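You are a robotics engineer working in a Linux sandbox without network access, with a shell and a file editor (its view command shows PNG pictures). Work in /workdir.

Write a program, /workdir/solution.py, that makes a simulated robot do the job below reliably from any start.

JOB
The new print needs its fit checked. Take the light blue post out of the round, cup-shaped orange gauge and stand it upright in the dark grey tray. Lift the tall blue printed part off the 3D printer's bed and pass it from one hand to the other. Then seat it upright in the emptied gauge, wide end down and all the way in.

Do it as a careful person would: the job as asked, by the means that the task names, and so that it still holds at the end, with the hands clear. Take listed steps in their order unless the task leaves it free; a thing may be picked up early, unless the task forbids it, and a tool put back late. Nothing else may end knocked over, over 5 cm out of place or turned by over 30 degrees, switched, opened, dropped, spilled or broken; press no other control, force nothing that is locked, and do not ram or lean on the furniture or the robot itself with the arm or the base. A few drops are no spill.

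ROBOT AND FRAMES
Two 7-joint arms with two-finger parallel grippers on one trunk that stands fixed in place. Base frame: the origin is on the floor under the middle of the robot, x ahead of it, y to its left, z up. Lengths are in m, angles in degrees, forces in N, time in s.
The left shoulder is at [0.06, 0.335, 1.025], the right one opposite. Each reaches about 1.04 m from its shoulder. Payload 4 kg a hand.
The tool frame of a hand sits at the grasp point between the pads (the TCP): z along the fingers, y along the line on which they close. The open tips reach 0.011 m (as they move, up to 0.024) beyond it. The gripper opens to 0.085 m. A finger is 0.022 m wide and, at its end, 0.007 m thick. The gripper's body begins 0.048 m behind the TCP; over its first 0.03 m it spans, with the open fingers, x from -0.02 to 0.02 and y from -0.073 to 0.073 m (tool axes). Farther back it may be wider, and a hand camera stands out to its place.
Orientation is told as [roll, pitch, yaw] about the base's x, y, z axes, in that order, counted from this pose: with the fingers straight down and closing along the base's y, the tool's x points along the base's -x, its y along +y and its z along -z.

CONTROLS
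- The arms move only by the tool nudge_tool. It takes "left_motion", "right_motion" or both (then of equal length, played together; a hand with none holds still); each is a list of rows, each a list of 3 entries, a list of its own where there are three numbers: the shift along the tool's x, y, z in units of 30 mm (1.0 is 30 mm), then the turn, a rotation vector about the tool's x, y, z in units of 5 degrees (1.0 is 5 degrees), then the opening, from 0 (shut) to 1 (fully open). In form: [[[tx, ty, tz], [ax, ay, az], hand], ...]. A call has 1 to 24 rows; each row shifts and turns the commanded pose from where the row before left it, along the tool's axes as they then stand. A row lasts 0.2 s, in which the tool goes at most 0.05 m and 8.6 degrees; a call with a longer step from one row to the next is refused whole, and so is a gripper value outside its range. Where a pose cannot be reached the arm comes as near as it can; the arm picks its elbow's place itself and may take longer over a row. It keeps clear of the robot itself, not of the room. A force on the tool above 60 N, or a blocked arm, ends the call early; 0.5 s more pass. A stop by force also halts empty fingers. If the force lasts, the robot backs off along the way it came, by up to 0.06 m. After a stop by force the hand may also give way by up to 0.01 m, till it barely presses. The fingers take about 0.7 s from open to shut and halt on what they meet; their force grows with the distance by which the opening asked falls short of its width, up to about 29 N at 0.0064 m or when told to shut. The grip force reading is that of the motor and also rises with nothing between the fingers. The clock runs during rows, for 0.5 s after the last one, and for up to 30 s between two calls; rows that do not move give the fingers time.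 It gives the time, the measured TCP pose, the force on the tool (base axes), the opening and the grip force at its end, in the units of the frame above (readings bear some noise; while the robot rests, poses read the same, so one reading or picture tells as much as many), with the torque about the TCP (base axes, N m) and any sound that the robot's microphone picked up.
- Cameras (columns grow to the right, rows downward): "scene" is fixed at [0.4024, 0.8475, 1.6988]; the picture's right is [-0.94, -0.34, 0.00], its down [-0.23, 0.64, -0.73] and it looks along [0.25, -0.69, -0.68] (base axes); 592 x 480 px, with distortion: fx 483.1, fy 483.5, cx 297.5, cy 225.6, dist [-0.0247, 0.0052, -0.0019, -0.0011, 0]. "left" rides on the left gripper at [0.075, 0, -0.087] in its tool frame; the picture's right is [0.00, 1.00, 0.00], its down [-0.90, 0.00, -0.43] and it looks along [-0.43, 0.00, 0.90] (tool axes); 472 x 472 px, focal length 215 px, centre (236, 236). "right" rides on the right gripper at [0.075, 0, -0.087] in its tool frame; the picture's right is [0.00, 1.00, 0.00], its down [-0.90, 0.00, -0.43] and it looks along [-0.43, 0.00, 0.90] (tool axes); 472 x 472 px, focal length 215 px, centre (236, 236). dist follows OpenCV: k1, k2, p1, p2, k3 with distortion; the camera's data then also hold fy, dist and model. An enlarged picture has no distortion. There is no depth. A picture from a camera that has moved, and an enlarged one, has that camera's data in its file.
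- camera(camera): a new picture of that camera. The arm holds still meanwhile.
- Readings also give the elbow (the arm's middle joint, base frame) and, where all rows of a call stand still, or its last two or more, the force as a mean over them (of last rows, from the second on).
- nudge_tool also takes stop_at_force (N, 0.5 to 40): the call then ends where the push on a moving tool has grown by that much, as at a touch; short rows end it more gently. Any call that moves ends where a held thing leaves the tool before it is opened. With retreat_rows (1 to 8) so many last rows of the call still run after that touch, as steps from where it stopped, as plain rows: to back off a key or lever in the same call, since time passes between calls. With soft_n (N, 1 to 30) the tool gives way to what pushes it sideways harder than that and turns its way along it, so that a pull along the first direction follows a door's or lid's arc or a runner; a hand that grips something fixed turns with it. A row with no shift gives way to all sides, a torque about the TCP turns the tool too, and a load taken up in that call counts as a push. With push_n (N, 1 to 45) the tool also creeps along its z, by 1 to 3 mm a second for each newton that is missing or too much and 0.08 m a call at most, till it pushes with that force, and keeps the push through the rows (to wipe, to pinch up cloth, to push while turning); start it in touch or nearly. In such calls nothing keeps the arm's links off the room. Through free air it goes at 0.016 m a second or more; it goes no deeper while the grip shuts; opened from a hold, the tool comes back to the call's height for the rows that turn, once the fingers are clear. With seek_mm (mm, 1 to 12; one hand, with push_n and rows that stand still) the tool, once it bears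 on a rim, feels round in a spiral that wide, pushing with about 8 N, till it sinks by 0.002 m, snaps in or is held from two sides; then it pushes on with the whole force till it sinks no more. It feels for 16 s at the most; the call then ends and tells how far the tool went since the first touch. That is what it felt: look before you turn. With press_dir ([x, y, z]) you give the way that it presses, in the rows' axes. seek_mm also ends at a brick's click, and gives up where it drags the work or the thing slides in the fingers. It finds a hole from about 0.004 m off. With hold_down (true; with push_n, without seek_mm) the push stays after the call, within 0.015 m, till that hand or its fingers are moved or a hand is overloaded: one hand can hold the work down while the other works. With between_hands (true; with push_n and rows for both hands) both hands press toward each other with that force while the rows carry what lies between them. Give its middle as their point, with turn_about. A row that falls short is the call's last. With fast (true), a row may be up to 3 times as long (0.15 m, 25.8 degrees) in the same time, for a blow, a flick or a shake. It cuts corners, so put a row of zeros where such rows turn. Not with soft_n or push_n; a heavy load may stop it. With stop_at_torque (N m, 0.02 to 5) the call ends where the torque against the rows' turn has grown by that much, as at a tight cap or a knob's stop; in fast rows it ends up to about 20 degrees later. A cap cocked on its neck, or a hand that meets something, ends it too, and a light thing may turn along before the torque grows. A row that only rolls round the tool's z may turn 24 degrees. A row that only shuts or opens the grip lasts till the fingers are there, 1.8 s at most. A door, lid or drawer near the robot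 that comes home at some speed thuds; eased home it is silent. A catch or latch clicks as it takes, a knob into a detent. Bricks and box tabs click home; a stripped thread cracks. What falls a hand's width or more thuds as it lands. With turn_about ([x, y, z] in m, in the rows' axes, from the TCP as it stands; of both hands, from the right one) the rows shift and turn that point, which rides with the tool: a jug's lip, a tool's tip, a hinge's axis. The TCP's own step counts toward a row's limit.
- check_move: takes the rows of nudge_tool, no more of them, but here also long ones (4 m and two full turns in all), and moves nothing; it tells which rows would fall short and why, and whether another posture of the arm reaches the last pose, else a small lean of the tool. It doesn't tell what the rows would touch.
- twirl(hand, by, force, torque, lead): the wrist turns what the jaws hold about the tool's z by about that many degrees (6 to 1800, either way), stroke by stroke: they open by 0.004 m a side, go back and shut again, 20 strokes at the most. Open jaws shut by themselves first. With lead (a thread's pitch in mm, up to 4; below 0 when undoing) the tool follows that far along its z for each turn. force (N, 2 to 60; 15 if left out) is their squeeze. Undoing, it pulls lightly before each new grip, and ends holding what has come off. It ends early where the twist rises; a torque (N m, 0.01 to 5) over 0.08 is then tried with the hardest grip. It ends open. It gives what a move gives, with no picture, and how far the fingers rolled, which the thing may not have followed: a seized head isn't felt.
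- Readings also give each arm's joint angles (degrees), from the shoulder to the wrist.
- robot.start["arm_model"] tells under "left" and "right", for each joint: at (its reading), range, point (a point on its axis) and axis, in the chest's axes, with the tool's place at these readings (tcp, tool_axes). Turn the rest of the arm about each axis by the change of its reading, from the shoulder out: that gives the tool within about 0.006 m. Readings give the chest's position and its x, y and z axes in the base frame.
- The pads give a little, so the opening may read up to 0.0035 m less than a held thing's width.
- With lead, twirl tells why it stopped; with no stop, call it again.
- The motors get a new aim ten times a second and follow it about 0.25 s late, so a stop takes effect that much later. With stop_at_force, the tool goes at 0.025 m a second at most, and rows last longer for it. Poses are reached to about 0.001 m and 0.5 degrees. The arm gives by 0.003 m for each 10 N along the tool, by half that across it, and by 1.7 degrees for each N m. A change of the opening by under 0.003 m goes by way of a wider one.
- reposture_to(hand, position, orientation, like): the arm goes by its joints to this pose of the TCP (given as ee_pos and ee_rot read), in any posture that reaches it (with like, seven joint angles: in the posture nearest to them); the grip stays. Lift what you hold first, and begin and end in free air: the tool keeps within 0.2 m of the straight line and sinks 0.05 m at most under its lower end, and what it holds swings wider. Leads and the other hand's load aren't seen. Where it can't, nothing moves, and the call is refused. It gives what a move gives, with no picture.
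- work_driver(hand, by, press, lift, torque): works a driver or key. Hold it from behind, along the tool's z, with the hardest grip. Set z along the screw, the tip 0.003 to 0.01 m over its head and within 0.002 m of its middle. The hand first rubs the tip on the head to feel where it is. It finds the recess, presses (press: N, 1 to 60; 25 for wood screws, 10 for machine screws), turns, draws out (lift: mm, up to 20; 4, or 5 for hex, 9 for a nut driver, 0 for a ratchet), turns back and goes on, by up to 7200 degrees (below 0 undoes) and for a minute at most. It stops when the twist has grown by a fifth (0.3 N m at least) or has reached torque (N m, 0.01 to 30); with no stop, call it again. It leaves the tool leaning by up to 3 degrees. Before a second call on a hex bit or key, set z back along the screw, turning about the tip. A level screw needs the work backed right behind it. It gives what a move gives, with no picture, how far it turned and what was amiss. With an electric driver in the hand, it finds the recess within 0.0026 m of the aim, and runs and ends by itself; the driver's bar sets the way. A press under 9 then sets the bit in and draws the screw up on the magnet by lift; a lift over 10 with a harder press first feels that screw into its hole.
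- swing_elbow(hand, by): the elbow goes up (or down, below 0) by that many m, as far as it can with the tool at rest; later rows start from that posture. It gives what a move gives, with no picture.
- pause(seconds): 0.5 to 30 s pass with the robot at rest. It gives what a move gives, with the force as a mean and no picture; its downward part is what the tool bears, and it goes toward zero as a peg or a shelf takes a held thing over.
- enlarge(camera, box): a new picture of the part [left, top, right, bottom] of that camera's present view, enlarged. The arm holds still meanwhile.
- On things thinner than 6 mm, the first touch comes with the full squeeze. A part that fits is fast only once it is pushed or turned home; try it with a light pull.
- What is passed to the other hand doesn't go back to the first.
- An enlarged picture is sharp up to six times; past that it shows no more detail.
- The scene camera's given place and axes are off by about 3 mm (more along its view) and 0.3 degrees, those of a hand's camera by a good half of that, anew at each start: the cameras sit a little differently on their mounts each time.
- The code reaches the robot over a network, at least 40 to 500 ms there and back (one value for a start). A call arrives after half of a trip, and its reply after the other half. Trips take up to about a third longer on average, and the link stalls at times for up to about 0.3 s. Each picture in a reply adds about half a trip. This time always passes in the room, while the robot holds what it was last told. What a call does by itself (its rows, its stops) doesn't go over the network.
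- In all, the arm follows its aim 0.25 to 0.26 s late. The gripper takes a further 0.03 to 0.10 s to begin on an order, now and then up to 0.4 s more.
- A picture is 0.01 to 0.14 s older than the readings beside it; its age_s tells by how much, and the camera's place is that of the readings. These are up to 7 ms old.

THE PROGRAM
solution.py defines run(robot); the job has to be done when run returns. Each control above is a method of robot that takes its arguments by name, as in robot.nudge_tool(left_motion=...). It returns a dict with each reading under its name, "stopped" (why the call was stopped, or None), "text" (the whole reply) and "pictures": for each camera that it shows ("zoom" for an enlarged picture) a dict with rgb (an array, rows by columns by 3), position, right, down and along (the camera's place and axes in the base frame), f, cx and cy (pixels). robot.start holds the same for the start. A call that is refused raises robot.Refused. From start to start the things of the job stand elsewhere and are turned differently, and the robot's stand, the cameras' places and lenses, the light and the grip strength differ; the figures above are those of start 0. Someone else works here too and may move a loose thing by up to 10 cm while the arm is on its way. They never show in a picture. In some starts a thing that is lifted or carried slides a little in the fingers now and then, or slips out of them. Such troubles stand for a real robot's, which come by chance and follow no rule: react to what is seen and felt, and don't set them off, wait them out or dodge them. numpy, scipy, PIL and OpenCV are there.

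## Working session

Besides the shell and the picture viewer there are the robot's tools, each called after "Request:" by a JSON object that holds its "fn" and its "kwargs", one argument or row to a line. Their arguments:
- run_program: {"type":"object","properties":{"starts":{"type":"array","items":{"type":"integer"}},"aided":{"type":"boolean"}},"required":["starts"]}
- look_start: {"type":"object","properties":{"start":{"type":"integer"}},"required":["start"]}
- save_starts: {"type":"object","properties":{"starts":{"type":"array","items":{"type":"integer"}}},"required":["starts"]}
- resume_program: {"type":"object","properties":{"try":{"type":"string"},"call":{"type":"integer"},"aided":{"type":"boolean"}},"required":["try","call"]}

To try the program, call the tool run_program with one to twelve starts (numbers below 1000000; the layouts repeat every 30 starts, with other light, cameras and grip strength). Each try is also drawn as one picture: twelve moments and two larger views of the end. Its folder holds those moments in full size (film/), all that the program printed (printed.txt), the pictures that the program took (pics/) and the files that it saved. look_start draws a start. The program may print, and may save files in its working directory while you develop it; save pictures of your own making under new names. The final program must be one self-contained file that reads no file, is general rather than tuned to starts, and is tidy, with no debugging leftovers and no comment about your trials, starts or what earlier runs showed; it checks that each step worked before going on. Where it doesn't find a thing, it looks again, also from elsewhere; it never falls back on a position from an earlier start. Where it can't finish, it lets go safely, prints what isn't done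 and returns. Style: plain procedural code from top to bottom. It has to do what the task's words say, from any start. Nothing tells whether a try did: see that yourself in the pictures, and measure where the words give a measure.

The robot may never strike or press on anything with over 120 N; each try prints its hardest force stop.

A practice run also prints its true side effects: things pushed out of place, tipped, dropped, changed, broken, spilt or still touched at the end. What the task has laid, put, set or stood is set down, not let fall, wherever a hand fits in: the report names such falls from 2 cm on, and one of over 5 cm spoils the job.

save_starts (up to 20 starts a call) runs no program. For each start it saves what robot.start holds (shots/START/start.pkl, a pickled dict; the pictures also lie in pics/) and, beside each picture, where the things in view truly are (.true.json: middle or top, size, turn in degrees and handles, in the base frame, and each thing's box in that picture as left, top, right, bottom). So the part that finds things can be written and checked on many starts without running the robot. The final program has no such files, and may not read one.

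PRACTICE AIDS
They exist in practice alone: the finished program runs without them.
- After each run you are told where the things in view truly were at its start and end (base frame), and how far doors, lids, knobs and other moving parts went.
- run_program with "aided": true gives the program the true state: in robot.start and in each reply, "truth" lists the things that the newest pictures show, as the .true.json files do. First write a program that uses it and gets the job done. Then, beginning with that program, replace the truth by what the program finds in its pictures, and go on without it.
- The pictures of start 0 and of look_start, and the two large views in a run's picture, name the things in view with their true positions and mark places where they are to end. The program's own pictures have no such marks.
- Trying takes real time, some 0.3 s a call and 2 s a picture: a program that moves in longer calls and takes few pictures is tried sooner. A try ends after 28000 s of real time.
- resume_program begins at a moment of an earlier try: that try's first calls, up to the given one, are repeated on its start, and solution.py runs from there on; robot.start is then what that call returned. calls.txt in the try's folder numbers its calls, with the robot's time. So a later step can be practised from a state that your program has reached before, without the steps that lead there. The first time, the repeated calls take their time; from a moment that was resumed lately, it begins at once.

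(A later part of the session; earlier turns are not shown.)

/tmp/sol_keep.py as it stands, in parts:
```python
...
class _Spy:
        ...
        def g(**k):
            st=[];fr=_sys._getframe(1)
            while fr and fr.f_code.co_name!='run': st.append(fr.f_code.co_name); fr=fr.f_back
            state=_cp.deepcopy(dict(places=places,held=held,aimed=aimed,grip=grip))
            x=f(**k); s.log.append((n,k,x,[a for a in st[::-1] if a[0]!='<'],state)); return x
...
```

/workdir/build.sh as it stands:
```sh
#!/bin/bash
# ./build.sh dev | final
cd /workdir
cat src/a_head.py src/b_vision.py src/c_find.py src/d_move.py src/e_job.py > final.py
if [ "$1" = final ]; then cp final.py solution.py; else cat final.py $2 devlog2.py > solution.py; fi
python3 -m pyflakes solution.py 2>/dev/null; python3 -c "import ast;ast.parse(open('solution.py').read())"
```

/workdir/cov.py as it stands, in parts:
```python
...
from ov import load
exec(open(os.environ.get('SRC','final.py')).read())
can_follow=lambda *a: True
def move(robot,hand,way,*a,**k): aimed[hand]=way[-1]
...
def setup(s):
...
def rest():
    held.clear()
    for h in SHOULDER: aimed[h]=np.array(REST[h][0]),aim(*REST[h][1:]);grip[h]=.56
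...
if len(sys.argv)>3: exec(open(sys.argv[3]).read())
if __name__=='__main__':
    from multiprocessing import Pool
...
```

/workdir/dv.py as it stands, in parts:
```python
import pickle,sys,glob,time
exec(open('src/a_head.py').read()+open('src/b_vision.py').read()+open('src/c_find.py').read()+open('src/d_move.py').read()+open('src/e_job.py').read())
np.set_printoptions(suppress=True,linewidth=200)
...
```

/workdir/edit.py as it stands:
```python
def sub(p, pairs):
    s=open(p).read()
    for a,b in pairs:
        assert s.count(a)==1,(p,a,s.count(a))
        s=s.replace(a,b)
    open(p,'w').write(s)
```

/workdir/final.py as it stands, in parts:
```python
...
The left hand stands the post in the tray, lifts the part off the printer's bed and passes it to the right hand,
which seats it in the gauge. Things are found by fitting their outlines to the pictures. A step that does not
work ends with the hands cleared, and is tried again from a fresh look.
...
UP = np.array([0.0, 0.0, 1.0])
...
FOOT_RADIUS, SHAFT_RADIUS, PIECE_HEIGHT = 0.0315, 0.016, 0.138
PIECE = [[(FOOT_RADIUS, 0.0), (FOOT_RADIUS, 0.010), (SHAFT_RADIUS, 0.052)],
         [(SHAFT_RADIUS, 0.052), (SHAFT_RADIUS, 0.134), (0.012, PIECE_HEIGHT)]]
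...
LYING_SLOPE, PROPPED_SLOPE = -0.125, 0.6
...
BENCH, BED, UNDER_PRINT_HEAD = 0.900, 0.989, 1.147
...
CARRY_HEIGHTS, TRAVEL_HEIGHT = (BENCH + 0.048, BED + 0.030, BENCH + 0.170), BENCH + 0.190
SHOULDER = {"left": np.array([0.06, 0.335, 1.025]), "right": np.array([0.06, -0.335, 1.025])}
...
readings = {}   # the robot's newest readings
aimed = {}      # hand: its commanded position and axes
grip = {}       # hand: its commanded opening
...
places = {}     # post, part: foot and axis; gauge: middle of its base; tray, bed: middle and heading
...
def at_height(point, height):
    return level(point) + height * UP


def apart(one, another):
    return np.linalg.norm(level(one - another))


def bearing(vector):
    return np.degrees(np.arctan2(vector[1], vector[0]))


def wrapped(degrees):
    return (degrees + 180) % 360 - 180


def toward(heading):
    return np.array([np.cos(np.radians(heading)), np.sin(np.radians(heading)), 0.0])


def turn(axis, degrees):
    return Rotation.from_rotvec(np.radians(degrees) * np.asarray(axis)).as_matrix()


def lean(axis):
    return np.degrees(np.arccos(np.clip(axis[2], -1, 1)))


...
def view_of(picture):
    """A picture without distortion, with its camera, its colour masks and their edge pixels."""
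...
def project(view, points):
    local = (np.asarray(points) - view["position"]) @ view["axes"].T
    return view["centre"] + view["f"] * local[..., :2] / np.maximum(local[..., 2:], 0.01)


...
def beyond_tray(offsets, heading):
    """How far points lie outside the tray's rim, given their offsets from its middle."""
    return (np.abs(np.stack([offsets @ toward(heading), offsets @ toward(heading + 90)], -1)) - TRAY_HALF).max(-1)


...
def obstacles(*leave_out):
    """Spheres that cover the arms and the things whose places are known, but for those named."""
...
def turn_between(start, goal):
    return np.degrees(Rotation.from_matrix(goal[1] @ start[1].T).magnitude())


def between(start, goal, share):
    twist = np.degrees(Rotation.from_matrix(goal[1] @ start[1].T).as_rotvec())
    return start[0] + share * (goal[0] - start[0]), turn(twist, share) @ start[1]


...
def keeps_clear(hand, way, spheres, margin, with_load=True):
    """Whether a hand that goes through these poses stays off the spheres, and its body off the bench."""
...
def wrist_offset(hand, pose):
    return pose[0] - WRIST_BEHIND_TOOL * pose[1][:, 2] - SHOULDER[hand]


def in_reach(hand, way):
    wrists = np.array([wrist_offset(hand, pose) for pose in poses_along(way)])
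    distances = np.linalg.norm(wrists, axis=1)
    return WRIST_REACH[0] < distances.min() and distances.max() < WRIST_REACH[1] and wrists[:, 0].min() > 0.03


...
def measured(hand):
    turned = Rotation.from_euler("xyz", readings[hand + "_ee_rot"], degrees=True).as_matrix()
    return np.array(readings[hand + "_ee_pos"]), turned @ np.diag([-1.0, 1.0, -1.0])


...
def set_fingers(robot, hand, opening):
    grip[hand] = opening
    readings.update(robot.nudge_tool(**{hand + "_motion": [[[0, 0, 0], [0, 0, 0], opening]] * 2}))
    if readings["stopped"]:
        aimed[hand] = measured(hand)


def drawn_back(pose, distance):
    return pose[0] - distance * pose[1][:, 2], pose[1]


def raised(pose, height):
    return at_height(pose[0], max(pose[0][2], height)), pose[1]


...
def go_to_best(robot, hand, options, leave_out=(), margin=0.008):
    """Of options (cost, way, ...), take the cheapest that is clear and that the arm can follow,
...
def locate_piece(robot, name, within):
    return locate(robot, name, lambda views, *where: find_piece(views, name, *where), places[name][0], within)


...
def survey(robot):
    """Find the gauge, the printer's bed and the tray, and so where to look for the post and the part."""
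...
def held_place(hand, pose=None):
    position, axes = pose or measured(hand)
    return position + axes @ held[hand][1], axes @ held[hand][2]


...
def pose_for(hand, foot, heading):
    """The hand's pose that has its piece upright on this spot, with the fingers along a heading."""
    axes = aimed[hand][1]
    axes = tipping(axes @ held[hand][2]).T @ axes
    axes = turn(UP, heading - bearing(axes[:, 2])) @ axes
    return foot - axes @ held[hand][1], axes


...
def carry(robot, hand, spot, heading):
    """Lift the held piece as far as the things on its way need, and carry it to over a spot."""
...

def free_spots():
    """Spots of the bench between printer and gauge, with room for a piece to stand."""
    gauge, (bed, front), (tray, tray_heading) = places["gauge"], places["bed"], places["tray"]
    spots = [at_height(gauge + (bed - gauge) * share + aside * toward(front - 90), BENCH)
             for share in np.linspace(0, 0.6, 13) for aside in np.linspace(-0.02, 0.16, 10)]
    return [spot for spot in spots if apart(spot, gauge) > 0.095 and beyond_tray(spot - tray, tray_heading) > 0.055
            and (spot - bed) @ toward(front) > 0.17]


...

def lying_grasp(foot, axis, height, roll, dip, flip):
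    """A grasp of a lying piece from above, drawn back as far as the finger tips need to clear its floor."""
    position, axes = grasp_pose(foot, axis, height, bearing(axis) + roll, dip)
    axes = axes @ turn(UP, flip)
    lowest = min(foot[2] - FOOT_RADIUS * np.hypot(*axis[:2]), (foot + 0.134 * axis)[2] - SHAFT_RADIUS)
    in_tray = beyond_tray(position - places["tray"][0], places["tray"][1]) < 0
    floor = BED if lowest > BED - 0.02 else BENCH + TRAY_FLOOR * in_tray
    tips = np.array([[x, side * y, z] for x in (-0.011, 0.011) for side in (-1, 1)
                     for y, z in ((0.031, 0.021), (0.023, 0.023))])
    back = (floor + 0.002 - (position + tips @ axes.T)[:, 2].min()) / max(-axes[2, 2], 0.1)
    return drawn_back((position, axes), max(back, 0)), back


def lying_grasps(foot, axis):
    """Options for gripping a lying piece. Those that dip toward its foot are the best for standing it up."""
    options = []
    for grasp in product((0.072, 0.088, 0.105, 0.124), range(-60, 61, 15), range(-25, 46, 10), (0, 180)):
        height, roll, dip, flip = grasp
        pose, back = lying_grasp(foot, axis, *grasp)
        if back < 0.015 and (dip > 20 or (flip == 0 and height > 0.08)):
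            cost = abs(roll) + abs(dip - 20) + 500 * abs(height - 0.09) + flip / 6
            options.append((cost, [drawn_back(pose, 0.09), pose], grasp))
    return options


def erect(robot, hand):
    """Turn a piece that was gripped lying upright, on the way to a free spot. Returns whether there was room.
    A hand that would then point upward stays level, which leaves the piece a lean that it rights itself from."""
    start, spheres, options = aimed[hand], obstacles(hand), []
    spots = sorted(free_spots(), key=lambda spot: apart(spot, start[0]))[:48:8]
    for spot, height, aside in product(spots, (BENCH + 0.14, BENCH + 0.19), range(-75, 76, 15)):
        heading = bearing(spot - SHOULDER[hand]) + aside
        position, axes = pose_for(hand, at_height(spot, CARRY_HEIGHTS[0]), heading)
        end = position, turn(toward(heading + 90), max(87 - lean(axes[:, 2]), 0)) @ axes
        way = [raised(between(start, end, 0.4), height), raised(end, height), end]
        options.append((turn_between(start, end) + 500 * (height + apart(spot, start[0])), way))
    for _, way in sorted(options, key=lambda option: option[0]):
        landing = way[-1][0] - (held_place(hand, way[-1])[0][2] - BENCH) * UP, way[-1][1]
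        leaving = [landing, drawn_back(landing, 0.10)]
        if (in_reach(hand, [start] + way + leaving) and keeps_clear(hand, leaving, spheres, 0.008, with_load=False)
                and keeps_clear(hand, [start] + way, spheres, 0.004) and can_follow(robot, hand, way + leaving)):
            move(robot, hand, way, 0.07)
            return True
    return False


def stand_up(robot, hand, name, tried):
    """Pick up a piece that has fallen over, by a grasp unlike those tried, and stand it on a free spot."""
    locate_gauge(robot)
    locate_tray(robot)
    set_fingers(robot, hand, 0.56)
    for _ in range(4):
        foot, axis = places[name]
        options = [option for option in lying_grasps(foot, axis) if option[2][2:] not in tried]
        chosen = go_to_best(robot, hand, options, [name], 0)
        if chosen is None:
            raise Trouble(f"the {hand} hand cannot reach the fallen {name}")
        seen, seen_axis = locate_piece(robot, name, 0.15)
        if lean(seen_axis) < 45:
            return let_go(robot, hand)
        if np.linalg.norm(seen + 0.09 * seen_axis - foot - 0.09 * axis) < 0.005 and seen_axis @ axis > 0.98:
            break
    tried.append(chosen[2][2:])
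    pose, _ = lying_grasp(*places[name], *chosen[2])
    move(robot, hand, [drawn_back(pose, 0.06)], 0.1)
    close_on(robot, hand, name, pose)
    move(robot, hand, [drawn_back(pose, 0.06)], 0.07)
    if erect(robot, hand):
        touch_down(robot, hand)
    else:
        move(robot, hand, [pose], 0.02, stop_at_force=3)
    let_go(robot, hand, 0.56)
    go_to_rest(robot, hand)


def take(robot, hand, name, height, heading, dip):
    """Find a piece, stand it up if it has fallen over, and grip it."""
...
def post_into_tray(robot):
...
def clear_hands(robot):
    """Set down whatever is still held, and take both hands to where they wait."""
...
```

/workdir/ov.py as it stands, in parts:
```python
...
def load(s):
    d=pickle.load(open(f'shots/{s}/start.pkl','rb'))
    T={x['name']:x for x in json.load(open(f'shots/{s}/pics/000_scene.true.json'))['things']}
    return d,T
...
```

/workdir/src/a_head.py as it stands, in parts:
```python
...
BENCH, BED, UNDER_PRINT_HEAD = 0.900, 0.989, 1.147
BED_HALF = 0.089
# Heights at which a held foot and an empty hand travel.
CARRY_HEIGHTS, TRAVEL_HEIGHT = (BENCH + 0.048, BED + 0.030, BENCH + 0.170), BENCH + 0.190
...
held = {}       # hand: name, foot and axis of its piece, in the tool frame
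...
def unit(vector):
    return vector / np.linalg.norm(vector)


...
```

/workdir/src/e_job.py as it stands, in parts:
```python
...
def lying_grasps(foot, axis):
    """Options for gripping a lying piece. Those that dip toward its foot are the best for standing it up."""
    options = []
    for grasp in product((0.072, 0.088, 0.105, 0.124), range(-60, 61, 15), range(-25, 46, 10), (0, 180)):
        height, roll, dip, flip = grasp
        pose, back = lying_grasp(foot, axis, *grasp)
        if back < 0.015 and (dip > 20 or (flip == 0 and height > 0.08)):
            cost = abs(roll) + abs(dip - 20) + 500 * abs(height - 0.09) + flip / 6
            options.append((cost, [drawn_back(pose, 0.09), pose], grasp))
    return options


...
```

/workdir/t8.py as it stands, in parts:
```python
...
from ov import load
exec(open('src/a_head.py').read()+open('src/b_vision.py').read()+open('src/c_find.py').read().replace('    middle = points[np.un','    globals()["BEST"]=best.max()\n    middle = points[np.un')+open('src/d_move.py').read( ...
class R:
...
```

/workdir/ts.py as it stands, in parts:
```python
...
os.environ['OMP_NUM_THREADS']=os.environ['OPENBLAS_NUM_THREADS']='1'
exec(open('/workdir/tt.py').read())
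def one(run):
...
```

```bash
cd /workdir && cp -r src src_v2 && python3 - <<'E'
from edit import sub
s=open('src/d_move.py').read()+open('src/e_job.py').read()
f='src/d_move.py' if 'def erect' in open('src/d_move.py').read() else 'src/e_job.py'
print(f)
t=open(f).read()
a=t.index('def erect(');b=t.index('def stand_up(')
new='''def upright_poses(hand):
    """Options (cost, pose) that have a piece, gripped lying, upright over a free spot.
    A hand that would then point upward stays level, which leaves the piece a lean that it rights itself from."""
    start = aimed[hand]
    spots = sorted(free_spots(), key=lambda spot: apart(spot, start[0]))[:48:8]
    for spot, aside in product(spots, range(-75, 76, 15)):
        heading = bearing(spot - SHOULDER[hand]) + aside
        position, axes = pose_for(hand, at_height(spot, CARRY_HEIGHTS[0]), heading)
        upward = max(87 - lean(axes[:, 2]), 0)
        if upward < 26:
            pose = position, turn(toward(heading + 90), upward) @ axes
            yield turn_between(start, pose) + 500 * apart(spot, start[0]), pose


def handier_poses(hand):
    """Options (cost, pose) that have it lying over a free spot: near the shoulder, its top not pointing away."""
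    position, axes = aimed[hand]
    for spot, turned in product(free_spots()[::3], range(-120, 121, 15)):
        pose = at_height(spot, position[2]), turn(UP, turned) @ axes
        foot, axis = held_place(hand, pose)
        if all(is_free(foot + height * axis, 0.03) for height in (0, PIECE_HEIGHT)):
            away = spot - SHOULDER[hand]
            yield 500 * np.linalg.norm(away) - abs(wrapped(bearing(axis) - bearing(away))), pose


def swing_to_best(robot, hand, options):
    """Swing the held piece to the cheapest of these poses that it can be set down from. Returns whether one can."""
    start, spheres = aimed[hand], obstacles(hand)
    ways = [(cost + 500 * height, [raised(between(start, end, 0.4), height), raised(end, height), end])
            for (cost, end), height in product(options, (BENCH + 0.14, BENCH + 0.19))]
    for _, way in sorted(ways, key=lambda option: option[0]):
        landing = way[-1][0] - (lowest(*held_place(hand, way[-1])) - BENCH) * UP, way[-1][1]
        leaving = [landing, drawn_back(landing, 0.10)]
        if (in_reach(hand, [start] + way + leaving) and keeps_clear(hand, leaving, spheres, 0.008, with_load=False)
                and keeps_clear(hand, [start] + way, spheres, 0.004) and can_follow(robot, hand, way + leaving)):
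            move(robot, hand, way, 0.07)
            return True
    return False


'''
open(f,'w').write(t[:a]+new+t[b:])
sub(f,[('''def free_spots():
    """Spots of the bench between printer and gauge, with room for a piece to stand."""
    gauge, (bed, front), (tray, tray_heading) = places["gauge"], places["bed"], places["tray"]
    spots = [at_height(gauge + (bed - gauge) * share + aside * toward(front - 90), BENCH)
             for share in np.linspace(0, 0.6, 13) for aside in np.linspace(-0.02, 0.16, 10)]
    return [spot for spot in spots if apart(spot, gauge) > 0.095 and beyond_tray(spot - tray, tray_heading) > 0.055
            and (spot - bed) @ toward(front) > 0.17]
''','''def is_free(spot, room):
    """Whether a spot in front of the printer has this much bare bench around it."""
    gauge, (bed, front), (tray, tray_heading) = places["gauge"], places["bed"], places["tray"]
    return room < min(apart(spot, gauge) - 0.04, beyond_tray(spot - tray, tray_heading),
                      (spot - bed) @ toward(front) - 0.115, (spot - bed) @ toward(front - 90) + BENCH_BESIDE_BED)


def free_spots():
    """Spots of the bench between printer and gauge, with room for a piece to stand."""
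    gauge, (bed, front) = places["gauge"], places["bed"]
    spots = [at_height(gauge + (bed - gauge) * share + aside * toward(front - 90), BENCH)
             for share in np.linspace(0, 0.6, 13) for aside in np.linspace(-0.02, 0.16, 10)]
    return [spot for spot in spots if is_free(spot, 0.055)]
'''),
('''def lying_grasp(foot, axis, height, roll, dip, flip):''','''def lowest(foot, axis):
    """The height of a piece's lowest point."""
    return min((foot + height * axis)[2] - radius * np.hypot(*axis[:2]) for radius, height in PIECE[0] + PIECE[1])


def lying_grasp(foot, axis, height, roll, dip, flip):'''),
('''    lowest = min(foot[2] - FOOT_RADIUS * np.hypot(*axis[:2]), (foot + 0.134 * axis)[2] - SHAFT_RADIUS)
''',''),
("BED if lowest > BED - 0.02","BED if lowest(foot, axis) > BED - 0.02"),
("range(-25, 46, 10), (0, 180))","range(-45, 46, 10), (0, 180))"),
("(flip == 0 and height > 0.08))","(flip == 0 and height > (0.08 if dip > -30 else 0.1)))"),
("    if erect(robot, hand):","    if swing_to_best(robot, hand, upright_poses(hand)) or swing_to_best(robot, hand, handier_poses(hand)):"),
])
E
python3 - <<'E'
# where is the bench's edge, relative to the bed?
import sys; sys.argv=['x']
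import os; os.chdir('/workdir')
exec(open('cov.py').read().split("if __name__")[0].replace("'final.py'","'final_v2.py'"))
from PIL import Image
out=[]
for s in (0,8,26):
    setup(s);d,T=load(s);v=view_of(d['pictures']['scene']);b,f=places['bed']
    rgb=d['pictures']['scene']['rgb']
    u=np.linspace(0,.8,400);w=np.linspace(-.4,.4,400)
    P=at_height(b,BENCH)+u[:,None,None]*toward(f)+w[None,:,None]*toward(f-90)
    px=project(v,P).astype(np.float32)
    im=cv2.remap(rgb,px[...,0],px[...,1],cv2.INTER_LINEAR)
    for k in range(0,400,50): im[k,::4]=255; im[::4,k]=255
    for sp in free_spots(): cv2.circle(im,(int(((sp-b)@toward(f-90)+.4)*500),int((sp-b)@toward(f)*500)),1,(0,255,0),-1)
    out.append(im)
Image.fromarray(np.hstack(out)).save('dbg_bench.png')
print([ (round((setup(s) or (places['gauge']-places['bed'][0])@toward(135)),2),round((places['gauge']-places['bed'][0])@toward(45),2)) for s in range(30)])
E
```

```text
src/e_job.py
[(np.float64(0.38), np.float64(-0.07)), (np.float64(0.38), np.float64(-0.01)), (np.float64(0.38), np.float64(-0.11)), (np.float64(0.38), np.float64(-0.11)), (np.float64(0.38), np.float64(-0.07)), (np.float64(0.38), np.float64(-0.06)), (np.float64(0.31), np.float64(0.04)), (np.float64(0.38), np.float64(-0.06)), (np.float64(0.38), np.float64(-0.12)), (np.float64(0.38), np.float64(-0.07)), (np.float64(0.38), np.float64(-0.01)), (np.float64(0.38), np.float64(-0.04)), (np.float64(0.38), np.float64(-0.08)), (np.float64(0.38), np.float64(-0.07)), (np.float64(0.38), np.float64(-0.05)), (np.float64(0.38), np.float64(-0.12)), (np.float64(0.38), np.float64(-0.11)), (np.float64(0.38), np.float64(-0.07)), (np.float64(0.38), np.float64(-0.12)), (np.float64(0.38), np.float64(-0.09)), (np.float64(0.38), np.float64(-0.12)), (np.float64(0.38), np.float64(-0.04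)), (np.float64(0.38), np.float64(-0.09)), (np.float64(0.38), np.float64(-0.14)), (np.float64(0.35), np.float64(0.04)), (np.float64(0.38), np.float64(-0.07)), (np.float64(0.38), np.float64(-0.04)), (np.float64(0.33), np.float64(0.04)), (np.float64(0.38), np.float64(-0.1)), (np.float64(0.38), np.float64(0.0))]
```

View /workdir/dbg_bench.png

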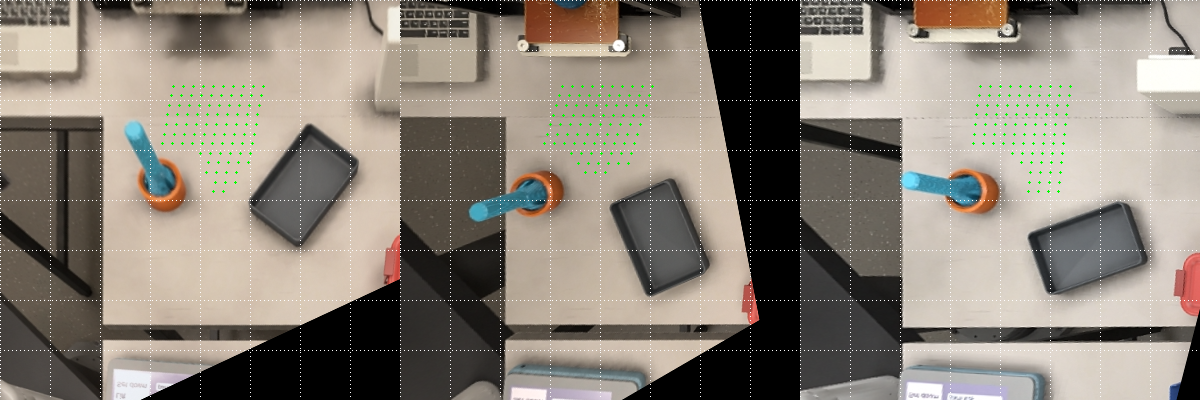

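```bash
cd /workdir && python3 - <<'E'
from edit import sub
sub('src/a_head.py',[('''BED_HALF = 0.089
''','''# Half the bed's width, and how far to the side of its middle the bench is safe to put things on.
BED_HALF, BENCH_BESIDE_BED = 0.089, 0.175
''')])
E
./build.sh final; cat > cov_new.py <<'E'
def TRY(hand,name):
    tried=[];moved=0
    for k in range(4):
        rest();foot,axis=places[name]
        ch=go_to_best(None,hand,[o for o in lying_grasps(foot,axis) if o[2][2:] not in tried],[name],0)
        if ch is None: return ('nograsp' if k==0 else 'stuck')+'M'*moved
        tried.append(ch[2][2:]);pos,ax=ch[1][1]
        held[hand]=name,ax.T@(foot-pos)*[1,0,1],unit(ax.T@axis*[1,0,1]);aimed[hand]=drawn_back(ch[1][1],.06)
        if swing_to_best(None,hand,upright_poses(hand)): return f'ok{k}'+'M'*moved
        if swing_to_best(None,hand,handier_poses(hand)):
            f,a=held_place(hand);places[name]=f-(lowest(f,a)-BENCH)*UP,a;moved+=1
    return 'noerect'+'M'*moved
E
time python3 cov.py post,part,right 6 cov_new.py
```

```text
post {'ok0': 175, 'ok1M': 1, 'nograsp': 4} max time 0.3
   rel 0 {'ok0': 35, 'ok1M': 1}
   rel 30 {'ok0': 26, 'nograsp': 1}
   rel 60 {'ok0': 24, 'nograsp': 1}
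   rel 90 {'ok0': 19, 'nograsp': 1}
   rel 120 {'ok0': 24, 'nograsp': 1}
   rel 150 {'ok0': 47}
part {'ok0': 154, 'nograsp': 23, 'ok1M': 3} max time 0.3
   rel 0 {'ok0': 9, 'ok1M': 2}
   rel 30 {'nograsp': 8, 'ok0': 15, 'ok1M': 1}
   rel 60 {'nograsp': 14, 'ok0': 20}
   rel 90 {'ok0': 38, 'nograsp': 1}
   rel 120 {'ok0': 38}
   rel 150 {'ok0': 34}
right {'ok0': 87, 'nograsp': 90, 'stuck': 1, 'ok1M': 2} max time 5.1
   rel 0 {'nograsp': 28, 'ok1M': 1}
   rel 30 {'nograsp': 28, 'ok0': 4}
   rel 60 {'nograsp': 24, 'ok0': 4}
   rel 90 {'ok0': 15, 'nograsp': 9}
   rel 120 {'ok0': 26, 'stuck': 1, 'ok1M': 1, 'nograsp': 1}
   rel 150 {'ok0': 38}
real	0m28.830s
user	0m54.186s
sys	0m0.231s
```

```bash
cd /workdir && python3 - <<'E'
import sys; sys.argv=['x']
exec(open('cov.py').read().split("if __name__")[0])
import pickle
for case in ('post','part'):
  for r in pickle.load(open(f'cov_{case}.pkl','rb')):
    if r[1]=='nograsp':
        setup(r[0]);mid=r[2];name=case;hand='left'
        axis=unit(toward(bearing(mid-SHOULDER[hand])+r[3])+LYING_SLOPE*UP);foot=mid-.07*axis;places[name]=foot,axis
        G=lying_grasps(foot,axis);sp=obstacles(hand,name);b,f=places['bed']
        w=min(np.linalg.norm(wrist_offset(hand,g[1][1])) for g in G)
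        print(case,r[0],'rel',r[3],'d',r[4],'out',round((mid-b)@toward(f),2),'side',round((mid-b)@toward(f-90),2),'grasps',len(G),'minwrist',round(w,3),'reach',sum(in_reach(hand,g[1]) for g in G),'clear',sum(keeps_clear(hand,g[1],sp,0) for g in G),sorted({g[2][1] for g in G}))
E
```

```text
post 7 rel 37 d 0.62 out 0.49 side 0.11 grasps 77 minwrist 0.52 reach 22 clear 7 [-15, 0, 15]
post 14 rel -91 d 0.78 out 0.29 side 0.18 grasps 77 minwrist 0.73 reach 0 clear 61 [-15, 0, 15]
post 17 rel -131 d 0.5 out 0.45 side -0.05 grasps 77 minwrist 0.342 reach 77 clear 1 [-15, 0, 15]
post 24 rel -82 d 0.78 out 0.21 side 0.02 grasps 77 minwrist 0.723 reach 0 clear 36 [-15, 0, 15]
part 0 rel 63 d 0.81 out 0.17 side 0.09 grasps 77 minwrist 0.728 reach 1 clear 65 [-15, 0, 15]
part 3 rel 64 d 0.82 out 0.19 side 0.13 grasps 77 minwrist 0.743 reach 0 clear 71 [-15, 0, 15]
part 3 rel 41 d 0.83 out 0.16 side 0.11 grasps 77 minwrist 0.73 reach 0 clear 44 [-15, 0, 15]
part 4 rel 69 d 0.83 out 0.22 side 0.07 grasps 77 minwrist 0.755 reach 0 clear 8 [-15, 0, 15]
part 6 rel 51 d 0.83 out 0.18 side 0.13 grasps 77 minwrist 0.741 reach 0 clear 71 [-15, 0, 15]
part 6 rel 40 d 0.84 out 0.16 side 0.13 grasps 77 minwrist 0.737 reach 0 clear 53 [-15, 0, 15]
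part 8 rel 81 d 0.87 out 0.2 side 0.1 grasps 77 minwrist 0.813 reach 0 clear 71 [-15, 0, 15]
part 8 rel 93 d 0.79 out 0.26 side 0.04 grasps 77 minwrist 0.739 reach 0 clear 70 [-15, 0, 15]
part 8 rel -73 d 0.8 out 0.17 side -0.15 grasps 77 minwrist 0.729 reach 0 clear 33 [-15, 0, 15]
part 10 rel 61 d 0.81 out 0.18 side 0.11 grasps 77 minwrist 0.732 reach 0 clear 70 [-15, 0, 15]
part 11 rel 53 d 0.81 out 0.19 side 0.12 grasps 77 minwrist 0.728 reach 0 clear 71 [-15, 0, 15]
part 12 rel 73 d 0.8 out 0.21 side 0.08 grasps 77 minwrist 0.734 reach 0 clear 41 [-15, 0, 15]
part 19 rel 49 d 0.82 out 0.22 side 0.05 grasps 77 minwrist 0.732 reach 0 clear 71 [-15, 0, 15]
part 19 rel 68 d 0.82 out 0.23 side 0.06 grasps 77 minwrist 0.746 reach 0 clear 71 [-15, 0, 15]
part 20 rel 39 d 0.84 out 0.17 side 0.07 grasps 77 minwrist 0.738 reach 0 clear 15 [-15, 0, 15]
part 21 rel 46 d 0.9 out 0.18 side 0.13 grasps 77 minwrist 0.809 reach 0 clear 66 [-15, 0, 15]
part 21 rel 70 d 0.8 out 0.29 side 0.11 grasps 77 minwrist 0.729 reach 0 clear 71 [-15, 0, 15]
part 21 rel 68 d 0.86 out 0.21 side 0.1 grasps 77 minwrist 0.785 reach 0 clear 71 [-15, 0, 15]
part 22 rel 43 d 0.85 out 0.17 side 0.09 grasps 77 minwrist 0.755 reach 0 clear 33 [-15, 0, 15]
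part 23 rel 87 d 0.81 out 0.22 side 0.1 grasps 77 minwrist 0.759 reach 0 clear 61 [-15, 0, 15]
part 27 rel 81 d 0.78 out 0.19 side 0.07 grasps 77 minwrist 0.725 reach 0 clear 70 [-15, 0, 15]
part 28 rel 65 d 0.85 out 0.18 side 0.1 grasps 77 minwrist 0.771 reach 0 clear 70 [-15, 0, 15]
part 29 rel 69 d 0.83 out 0.21 side 0.11 grasps 77 minwrist 0.751 reach 0 clear 71 [-15, 0, 15]
```

```bash
cd /workdir && python3 - <<'E'
from edit import sub
sub('src/e_job.py',[("range(-60, 61, 15), range(-45, 46, 10)","range(-60, 61, 10), range(-45, 46, 10)"),
("if back < 0.015 and (dip > 20","if back < 0.020 and (dip > 20"),
("500 * abs(height - 0.09) + flip / 6","500 * abs(height - 0.09) + flip / 6 + 100 * (back > 0.015)"),
('''    """Options for gripping a lying piece. Those that dip toward its foot are the best for standing it up."""''',
'''    """Options for gripping a lying piece. Those that dip toward its foot are the best for standing it up;
    those that get it only with the very tips are the last resort."""''')])
E
./build.sh final; time python3 cov.py post,part,right 6 cov_new.py
```

```text
post {'ok0': 177, 'ok1M': 3} max time 0.4
   rel 0 {'ok0': 34, 'ok1M': 2}
   rel 30 {'ok0': 26, 'ok1M': 1}
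   rel 60 {'ok0': 25}
   rel 90 {'ok0': 20}
   rel 120 {'ok0': 25}
   rel 150 {'ok0': 47}
part {'ok0': 167, 'nograsp': 3, 'ok1M': 10} max time 0.4
   rel 0 {'ok0': 9, 'ok1M': 2}
   rel 30 {'ok0': 15, 'ok1M': 8, 'nograsp': 1}
   rel 60 {'ok0': 32, 'nograsp': 2}
   rel 90 {'ok0': 39}
   rel 120 {'ok0': 38}
   rel 150 {'ok0': 34}
right {'ok0': 112, 'nograsp': 53, 'ok1M': 12, 'noerect': 1, 'stuck': 1, 'ok1': 1} max time 6.9
   rel 0 {'nograsp': 25, 'ok1M': 4}
   rel 30 {'nograsp': 21, 'ok0': 4, 'ok1M': 7}
   rel 60 {'ok0': 21, 'nograsp': 7}
   rel 90 {'ok0': 22, 'ok1M': 1, 'stuck': 1}
   rel 120 {'ok0': 27, 'noerect': 1, 'ok1': 1}
   rel 150 {'ok0': 38}
real	0m43.774s
user	1m22.314s
sys	0m0.266s
```

```bash
cd /workdir && ./build.sh dev
```

```text
(no output)
```

Request:
{"fn": "resume_program", "kwargs": {
  "try": "031_start1029",
  "call": 46,
  "aided": true
}}

```text
start 1029: the program ran to its end; ended at 231 s after 195 calls; force stops 0; side effects: none; picture: runs/033_start1029/film.png
truly, at the start (base frame, m): light blue printed post middle [0.631, 0.277, 0.975], turned 45.0 degrees; finished parts tray middle [0.852, 0.491, 0.914], turned -85.0 degrees; blue printed part middle [0.952, 0.056, 1.058], turned 45.0 degrees; orange flange gauge middle [0.631, 0.277, 0.915], turned 45.0 degrees; laptop middle [0.633, -0.225, 0.91], turned 45.0 degrees; near touch panel middle [0.329, 0.615, 0.919], turned 49.0 degrees; rubber stamp middle [0.336, -0.343, 0.939], turned 45.0 degrees
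truly, at the end (base frame, m): light blue printed post middle [0.85, 0.491, 0.973], turned 82.0 degrees; finished parts tray middle [0.852, 0.491, 0.914], turned -85.0 degrees; blue printed part middle [0.627, 0.281, 0.975], turned 17.0 degrees; orange flange gauge middle [0.627, 0.281, 0.915], turned 44.0 degrees; laptop middle [0.633, -0.225, 0.91], turned 45.0 degrees; rubber stamp middle [0.336, -0.343, 0.939], turned 45.0 degrees; job card middle [0.445, -0.431, 0.901], turned 135.0 degrees; near touch panel middle [0.329, 0.615, 0.919], turned 49.0 degrees
truly, parts that move: print bed slides from 0 (shut) to 170 (open) mm: 0 at the start, 0 to 0 on the way, -0 at the end; gantry cable chain slides from 0 (shut) to 85 (open) mm: 0 at the start, 0 to 0 on the way, 0 at the end; bed cable chain slides from 0 (shut) to 85 (open) mm: 0 at the start, 0 to 0 on the way, -0 at the end; left airtight box clip turns from 0 (shut) to 95 (open) degrees: 0 at the start, 0 to 0 on the way, 0 at the end; print head slides from 0 (shut) to 110 (open) mm: 0 at the start, 0 to 0 on the way, 0 at the end; printer gantry slides from 0 (shut) to 168 (open) mm: 0 at the start, 0 to 0.1 on the way, 0.1 at the end; head cable chain slides from 0 (shut) to 55 (open) mm: 0 at the start, 0 to 0 on the way, 0 at the end; near touch panel stop button slides from 0 (shut) to 5 (open) mm: -0 at the start, -0 to -0 on the way, -0 at the end
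[195] The post stands in the tray and the part is seated in the gauge.
```

```bash
cd /workdir && cat > x_lay2.py <<'E'

HANDS=['left']*3+['right']*2
_T={}
def truth(n):
    for e in _spy.log[-40:]: _T.update({t['name'].split()[-1]:t for t in e[2].get('truth',[])})
    return _T[n]
_swing=swing_to_best;_ev=[]
def swing_to_best(robot,hand,options):
    r=_swing(robot,hand,options)
    if r: _ev.append(options.__name__[0].upper())
    return r
_lg=lying_grasp
_co=close_on
def close_on(robot,hand,name,pose):
    import sys
    fr=sys._getframe(1)
    if fr.f_code.co_name=='stand_up': _ev.append(str(list(fr.f_locals['chosen'][2][:3])).replace(' ',''))
    return _co(robot,hand,name,pose)
def run(robot):
    readings.update(robot.start);rng=np.random.default_rng(int(1e4*abs(robot.start['left_ee_pos'][0]+7*robot.start['right_ee_pos'][1]))+SEED)
    for hand in SHOULDER: aimed[hand], grip[hand] = measured(hand), 1.0
    clear_hands(robot);survey(robot);post_into_tray(robot)
    take(robot, "left", "part", 0.100, places["bed"][1] + 195, 10)
    bed,front=places['bed'];start=held_place('left')[0]
    carry(robot, "left", start + (0.175 - (start - bed) @ toward(front)) * toward(front), front + 180)
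    hand='left'
    for nxt in HANDS:
        for _ in range(600):
            side=rng.uniform(-.02,.1) if nxt=='left' else rng.uniform(-.11,-.03)
            spot=at_height(bed+rng.uniform(.19,.31)*toward(front)+side*toward(front-90),BENCH+.045)
            hd=bearing(aimed[hand][1][:,2]);d=bearing(spot-SHOULDER[nxt])+rng.uniform(-95,95)
            if not is_free(spot+.16*toward(d),.02): continue
            A=turn(toward(d+90),52)@pose_for(hand,spot,hd)[1];pose=(spot-A@held[hand][1],A)
            way=[raised(aimed[hand],BENCH+.2),raised(pose,BENCH+.2),pose]
            if keeps_clear(hand,way[1:],obstacles(hand),.015) and in_reach(hand,way) and can_follow(robot,hand,way+[drawn_back(pose,.1)]): break
        else: print('no drop');return
        try: move(robot,hand,way,.1)
        except Trouble as t: print('drop',t)
        held.pop(hand,0);set_fingers(robot,hand,1.0);move(robot,hand,[drawn_back(aimed[hand],.1)]);places['part']=at_height(spot,BENCH),UP
        clear_hands(robot);hand=nxt;f,a=locate_piece(robot,'part',.3);m=f+.07*a;n0=len(_spy.log);said=[];_ev.clear()
        for k in range(4):
            try:
                if hand=='left': take(robot, "left", "part", 0.100, places["bed"][1] + 195, 10)
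                else: take(robot, "right", "part", 0.070, bearing(places["part"][0] - SHOULDER["right"]), 15)
                break
            except (Trouble,robot.Refused) as e: said.append(str(e)[:50]);clear_hands(robot)
        print(n0,hand[0],f"d{apart(m,SHOULDER[hand]):.2f} rel{wrapped(bearing(a)-bearing(m-SHOULDER[hand])):.0f} lean{lean(a):.0f}",''.join(_ev),'ok' if hand in held else 'FAIL',sorted(set(said)) or '',len(said) or '')
        if hand not in held: return
SEED=3
E
./build.sh dev x_lay2.py
```

```text
(no output)
```

Request:
{"fn": "run_program", "kwargs": {
  "starts": [33,36,38,41,50],
  "aided": true
}}

```text
start 33: the program ran to its end; ended at 367 s after 371 calls; force stops 0; side effects: none; picture: runs/034_start33/film.png
truly, at the start (base frame, m): light blue printed post middle [0.569, 0.216, 0.975], turned 45.0 degrees; finished parts tray middle [0.645, 0.478, 0.914], turned -27.0 degrees; blue printed part middle [0.917, 0.021, 1.058], turned 45.0 degrees; orange flange gauge middle [0.569, 0.216, 0.915], turned 45.0 degrees; near touch panel middle [0.294, 0.579, 0.919], turned 49.0 degrees; laptop middle [0.598, -0.26, 0.91], turned 45.0 degrees
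truly, at the end (base frame, m): light blue printed post middle [0.639, 0.48, 0.973], turned 83.0 degrees; finished parts tray middle [0.645, 0.478, 0.914], turned -27.0 degrees; blue printed part middle [0.793, 0.315, 0.924], turned -35.0 degrees; orange flange gauge middle [0.57, 0.216, 0.915], turned 45.0 degrees; laptop middle [0.598, -0.26, 0.91], turned 45.0 degrees; rubber stamp middle [0.3, -0.378, 0.939], turned 45.0 degrees; near touch panel middle [0.294, 0.579, 0.919], turned 49.0 degrees
truly, parts that move: print bed slides from 0 (shut) to 170 (open) mm: 0 at the start, 0 to 0 on the way, 0 at the end; left airtight box clip turns from 0 (shut) to 95 (open) degrees: 0 at the start, 0 to 0 on the way, 0 at the end; gantry cable chain slides from 0 (shut) to 85 (open) mm: 0 at the start, 0 to 0 on the way, 0 at the end; print head slides from 0 (shut) to 110 (open) mm: 0 at the start, 0 to 0 on the way, 0 at the end; printer gantry slides from 0 (shut) to 168 (open) mm: 0 at the start, 0 to 0.1 on the way, 0.1 at the end; bed cable chain slides from 0 (shut) to 85 (open) mm: 0 at the start, 0 to 0 on the way, 0 at the end; head cable chain slides from 0 (shut) to 55 (open) mm: 0 at the start, 0 to 0 on the way, 0 at the end
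[190] 94 l d0.80 rel27 lean97 [0.105,-20,-45]H[0.088,0,15]U ok  
[371] 200 l d0.73 rel64 lean97  FAIL ['the left hand cannot reach the fallen part'] 4

start 36: the program ran to its end; ended at 382 s after 320 calls; force stops 0; side effects: none; picture: runs/034_start36/film.png
truly, at the start (base frame, m): light blue printed post middle [0.72, 0.269, 0.975], turned 45.0 degrees; finished parts tray middle [0.803, 0.445, 0.914], turned -92.0 degrees; blue printed part middle [0.917, 0.021, 1.058], turned 45.0 degrees; orange flange gauge middle [0.721, 0.269, 0.915], turned 45.0 degrees; laptop middle [0.598, -0.26, 0.91], turned 45.0 degrees; rubber stamp middle [0.3, -0.378, 0.939], turned 45.0 degrees
truly, at the end (base frame, m): light blue printed post middle [0.809, 0.46, 0.973], turned 66.0 degrees; finished parts tray middle [0.803, 0.456, 0.914], turned -95.0 degrees; blue printed part middle [0.847, 0.23, 0.924], turned -52.0 degrees; orange flange gauge middle [0.717, 0.269, 0.915], turned 45.0 degrees; laptop middle [0.598, -0.26, 0.91], turned 45.0 degrees; rubber stamp middle [0.3, -0.378, 0.939], turned 45.0 degrees; near touch panel middle [0.294, 0.579, 0.919], turned 49.0 degrees
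truly, parts that move: print bed slides from 0 (shut) to 170 (open) mm: 0 at the start, 0 to 0 on the way, 0 at the end; gantry cable chain slides from 0 (shut) to 85 (open) mm: 0 at the start, 0 to 0 on the way, 0 at the end; bed cable chain slides from 0 (shut) to 85 (open) mm: 0 at the start, 0 to 0 on the way, 0 at the end; print head slides from 0 (shut) to 110 (open) mm: 0 at the start, 0 to 0 on the way, 0 at the end; left airtight box clip turns from 0 (shut) to 95 (open) degrees: 0 at the start, 0 to 0 on the way, 0 at the end; printer gantry slides from 0 (shut) to 168 (open) mm: 0 at the start, 0 to 0.1 on the way, 0.1 at the end; head cable chain slides from 0 (shut) to 55 (open) mm: 0 at the start, 0 to 0 on the way, 0 at the end
[142] 90 l d0.75 rel134 lean97 [0.088,0,25]U ok  
[198] 152 l d0.74 rel149 lean96 [0.072,10,25]U ok  
[320] 208 l d0.79 rel42 lean98  FAIL ['the left hand cannot reach the fallen part'] 4

start 38: the program ran to its end; ended at 189 s after 144 calls; force stops 0; side effects: none; picture: runs/034_start38/film.png
truly, at the start (base frame, m): light blue printed post middle [0.631, 0.136, 0.975], turned 45.0 degrees; finished parts tray middle [0.745, 0.371, 0.914], turned 112.0 degrees; blue printed part middle [0.988, -0.05, 1.058], turned 45.0 degrees; orange flange gauge middle [0.631, 0.136, 0.915], turned 45.0 degrees; rubber stamp middle [0.371, -0.449, 0.939], turned 45.0 degrees; near touch panel middle [0.365, 0.508, 0.919], turned 49.0 degrees
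truly, at the end (base frame, m): light blue printed post middle [0.748, 0.372, 0.973], turned 77.0 degrees; finished parts tray middle [0.745, 0.371, 0.914], turned 112.0 degrees; blue printed part middle [0.825, -0.007, 0.924], turned -14.0 degrees; orange flange gauge middle [0.63, 0.134, 0.915], turned 45.0 degrees; near touch panel middle [0.365, 0.508, 0.919], turned 49.0 degrees; laptop middle [0.668, -0.331, 0.91], turned 45.0 degrees; near touch panel stop button middle [0.385, 0.633, 0.951], slid to -0.0 (shut 0.0, open 0.005); rubber stamp middle [0.371, -0.449, 0.939], turned 45.0 degrees
truly, parts that move: near touch panel stop button slides from 0 (shut) to 5 (open) mm: -0 at the start, -0 to -0 on the way, -0 at the end; left airtight box clip turns from 0 (shut) to 95 (open) degrees: 0 at the start, 0 to 0 on the way, 0 at the end; print bed slides from 0 (shut) to 170 (open) mm: 0 at the start, 0 to 0 on the way, 0 at the end; gantry cable chain slides from 0 (shut) to 85 (open) mm: 0 at the start, 0 to 0 on the way, 0 at the end; print head slides from 0 (shut) to 110 (open) mm: 0 at the start, 0 to 0 on the way, 0 at the end; printer gantry slides from 0 (shut) to 168 (open) mm: 0 at the start, 0 to 0.1 on the way, 0.1 at the end; bed cable chain slides from 0 (shut) to 85 (open) mm: 0 at the start, 0 to 0 on the way, 0 at the end; head cable chain slides from 0 (shut) to 55 (open) mm: 0 at the start, 0 to 0 on the way, 0 at the end
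[144] 93 l d0.84 rel-82 lean97  FAIL ['the left hand cannot reach the fallen part'] 4

start 41: the program ran to its end; ended at 304 s after 209 calls; force stops 0; side effects: none; picture: runs/034_start41/film.png
truly, at the start (base frame, m): light blue printed post middle [0.621, 0.267, 0.975], turned 45.0 degrees; finished parts tray middle [0.729, 0.408, 0.914], turned -179.0 degrees; blue printed part middle [0.917, 0.021, 1.058], turned 45.0 degrees; orange flange gauge middle [0.621, 0.267, 0.915], turned 45.0 degrees; near touch panel middle [0.294, 0.579, 0.919], turned 49.0 degrees; laptop middle [0.598, -0.26, 0.91], turned 45.0 degrees; rubber stamp middle [0.3, -0.378, 0.939], turned 45.0 degrees
truly, at the end (base frame, m): light blue printed post middle [0.728, 0.404, 0.973], turned 67.0 degrees; finished parts tray middle [0.729, 0.408, 0.914], turned -179.0 degrees; blue printed part middle [0.915, 0.227, 0.924], turned 95.0 degrees; orange flange gauge middle [0.62, 0.266, 0.915], turned 45.0 degrees; laptop middle [0.598, -0.26, 0.91], turned 45.0 degrees; rubber stamp middle [0.3, -0.378, 0.939], turned 45.0 degrees; near touch panel middle [0.294, 0.579, 0.919], turned 49.0 degrees
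truly, parts that move: print bed slides from 0 (shut) to 170 (open) mm: 0 at the start, 0 to 0 on the way, 0 at the end; bed cable chain slides from 0 (shut) to 85 (open) mm: 0 at the start, 0 to 0 on the way, 0 at the end; gantry cable chain slides from 0 (shut) to 85 (open) mm: 0 at the start, 0 to 0 on the way, 0 at the end; left airtight box clip turns from 0 (shut) to 95 (open) degrees: 0 at the start, 0 to 0 on the way, 0 at the end; print head slides from 0 (shut) to 110 (open) mm: 0 at the start, 0 to 0 on the way, 0 at the end; printer gantry slides from 0 (shut) to 168 (open) mm: 0 at the start, 0 to 0.1 on the way, 0.1 at the end; head cable chain slides from 0 (shut) to 55 (open) mm: 0 at the start, 0 to 0 on the way, 0 at the end
[127] 88 l d0.75 rel-6 lean98 [0.088,0,-25]U ok  
[129] drop the part slipped out of the left hand
[148] 137 l d0.73 rel13 lean0  ok  
[209] 158 l d0.87 rel39 lean97  FAIL ['the left hand cannot reach the fallen part'] 4

start 50: the program ran to its end; ended at 230 s after 245 calls; force stops 0; side effects: none; picture: runs/034_start50/film.png
truly, at the start (base frame, m): light blue printed post middle [0.596, 0.172, 0.975], turned 45.0 degrees; finished parts tray middle [0.745, 0.289, 0.914], turned 65.0 degrees; blue printed part middle [0.952, -0.015, 1.058], turned 45.0 degrees; orange flange gauge middle [0.596, 0.172, 0.915], turned 45.0 degrees; near touch panel middle [0.329, 0.544, 0.919], turned 49.0 degrees
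truly, at the end (base frame, m): light blue printed post middle [0.744, 0.291, 0.973], turned 68.0 degrees; finished parts tray middle [0.745, 0.289, 0.914], turned 65.0 degrees; blue printed part middle [0.873, 0.226, 0.924], turned -125.0 degrees; orange flange gauge middle [0.597, 0.172, 0.915], turned 45.0 degrees; laptop middle [0.633, -0.296, 0.91], turned 45.0 degrees; near touch panel middle [0.329, 0.544, 0.919], turned 49.0 degrees; rubber stamp middle [0.336, -0.414, 0.939], turned 45.0 degrees
truly, parts that move: print bed slides from 0 (shut) to 170 (open) mm: 0 at the start, 0 to 0 on the way, 0 at the end; left airtight box clip turns from 0 (shut) to 95 (open) degrees: 0 at the start, 0 to 0 on the way, 0 at the end; gantry cable chain slides from 0 (shut) to 85 (open) mm: 0 at the start, 0 to 0 on the way, 0 at the end; bed cable chain slides from 0 (shut) to 85 (open) mm: 0 at the start, 0 to 0 on the way, 0 at the end; print head slides from 0 (shut) to 110 (open) mm: 0 at the start, 0 to 0 on the way, 0 at the end; printer gantry slides from 0 (shut) to 168 (open) mm: 0 at the start, 0 to 0.1 on the way, 0.1 at the end; head cable chain slides from 0 (shut) to 55 (open) mm: 0 at the start, 0 to 0 on the way, 0 at the end; right airtight box clip turns from 0 (shut) to 95 (open) degrees: 0 at the start, 0 to 0 on the way, 0 at the end
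[135] 90 l d0.92 rel131 lean98 [0.088,-20,35]U ok  
[245] 146 l d0.82 rel50 lean98  FAIL ['the left hand cannot reach the fallen part'] 4
```

```bash
cd /workdir && python3 - <<'E'
import pickle,re
from collections import Counter
for s,lo in ((33,200),(36,208),(38,93),(41,158),(50,146)):
    log=pickle.load(open(f'runs/034_start{s}/spy.pkl','rb'))
    c=Counter();ex={}
    for i,(n,k,r,st,state) in enumerate(log):
        if i>=lo and n=='check_move':
            t=r if isinstance(r,str) else r.get('text')
            key=re.sub(r'-?[\d.]+','#',t)[:260];c[key]+=1;ex.setdefault(key,(i,st[-4:],t))
    print(s,len(log),sum(c.values()))
    for k,v in c.most_common(3): print('   ',v,ex[k][0],ex[k][2][:520])
E
```

```text
33 372 120
    120 210 left hand would fall short: row 2, 3 (row 2: joint 7 at its end (1 is at the shoulder); short by 0.098 m and 27.0 degrees; another posture of the arm reaches the last pose)
36 321 61
    61 218 left hand would fall short: row 1, 2 (row 1: joint 7 at its end (1 is at the shoulder); short by 0.065 m and 12.0 degrees; another posture of the arm reaches the last pose)
38 145 0
41 210 0
50 246 48
    48 156 left hand would fall short: row 2, 3, 4 (row 2: joint 7 at its end (1 is at the shoulder); short by 0.096 m and 20.0 degrees; another posture of the arm reaches the last pose)
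```

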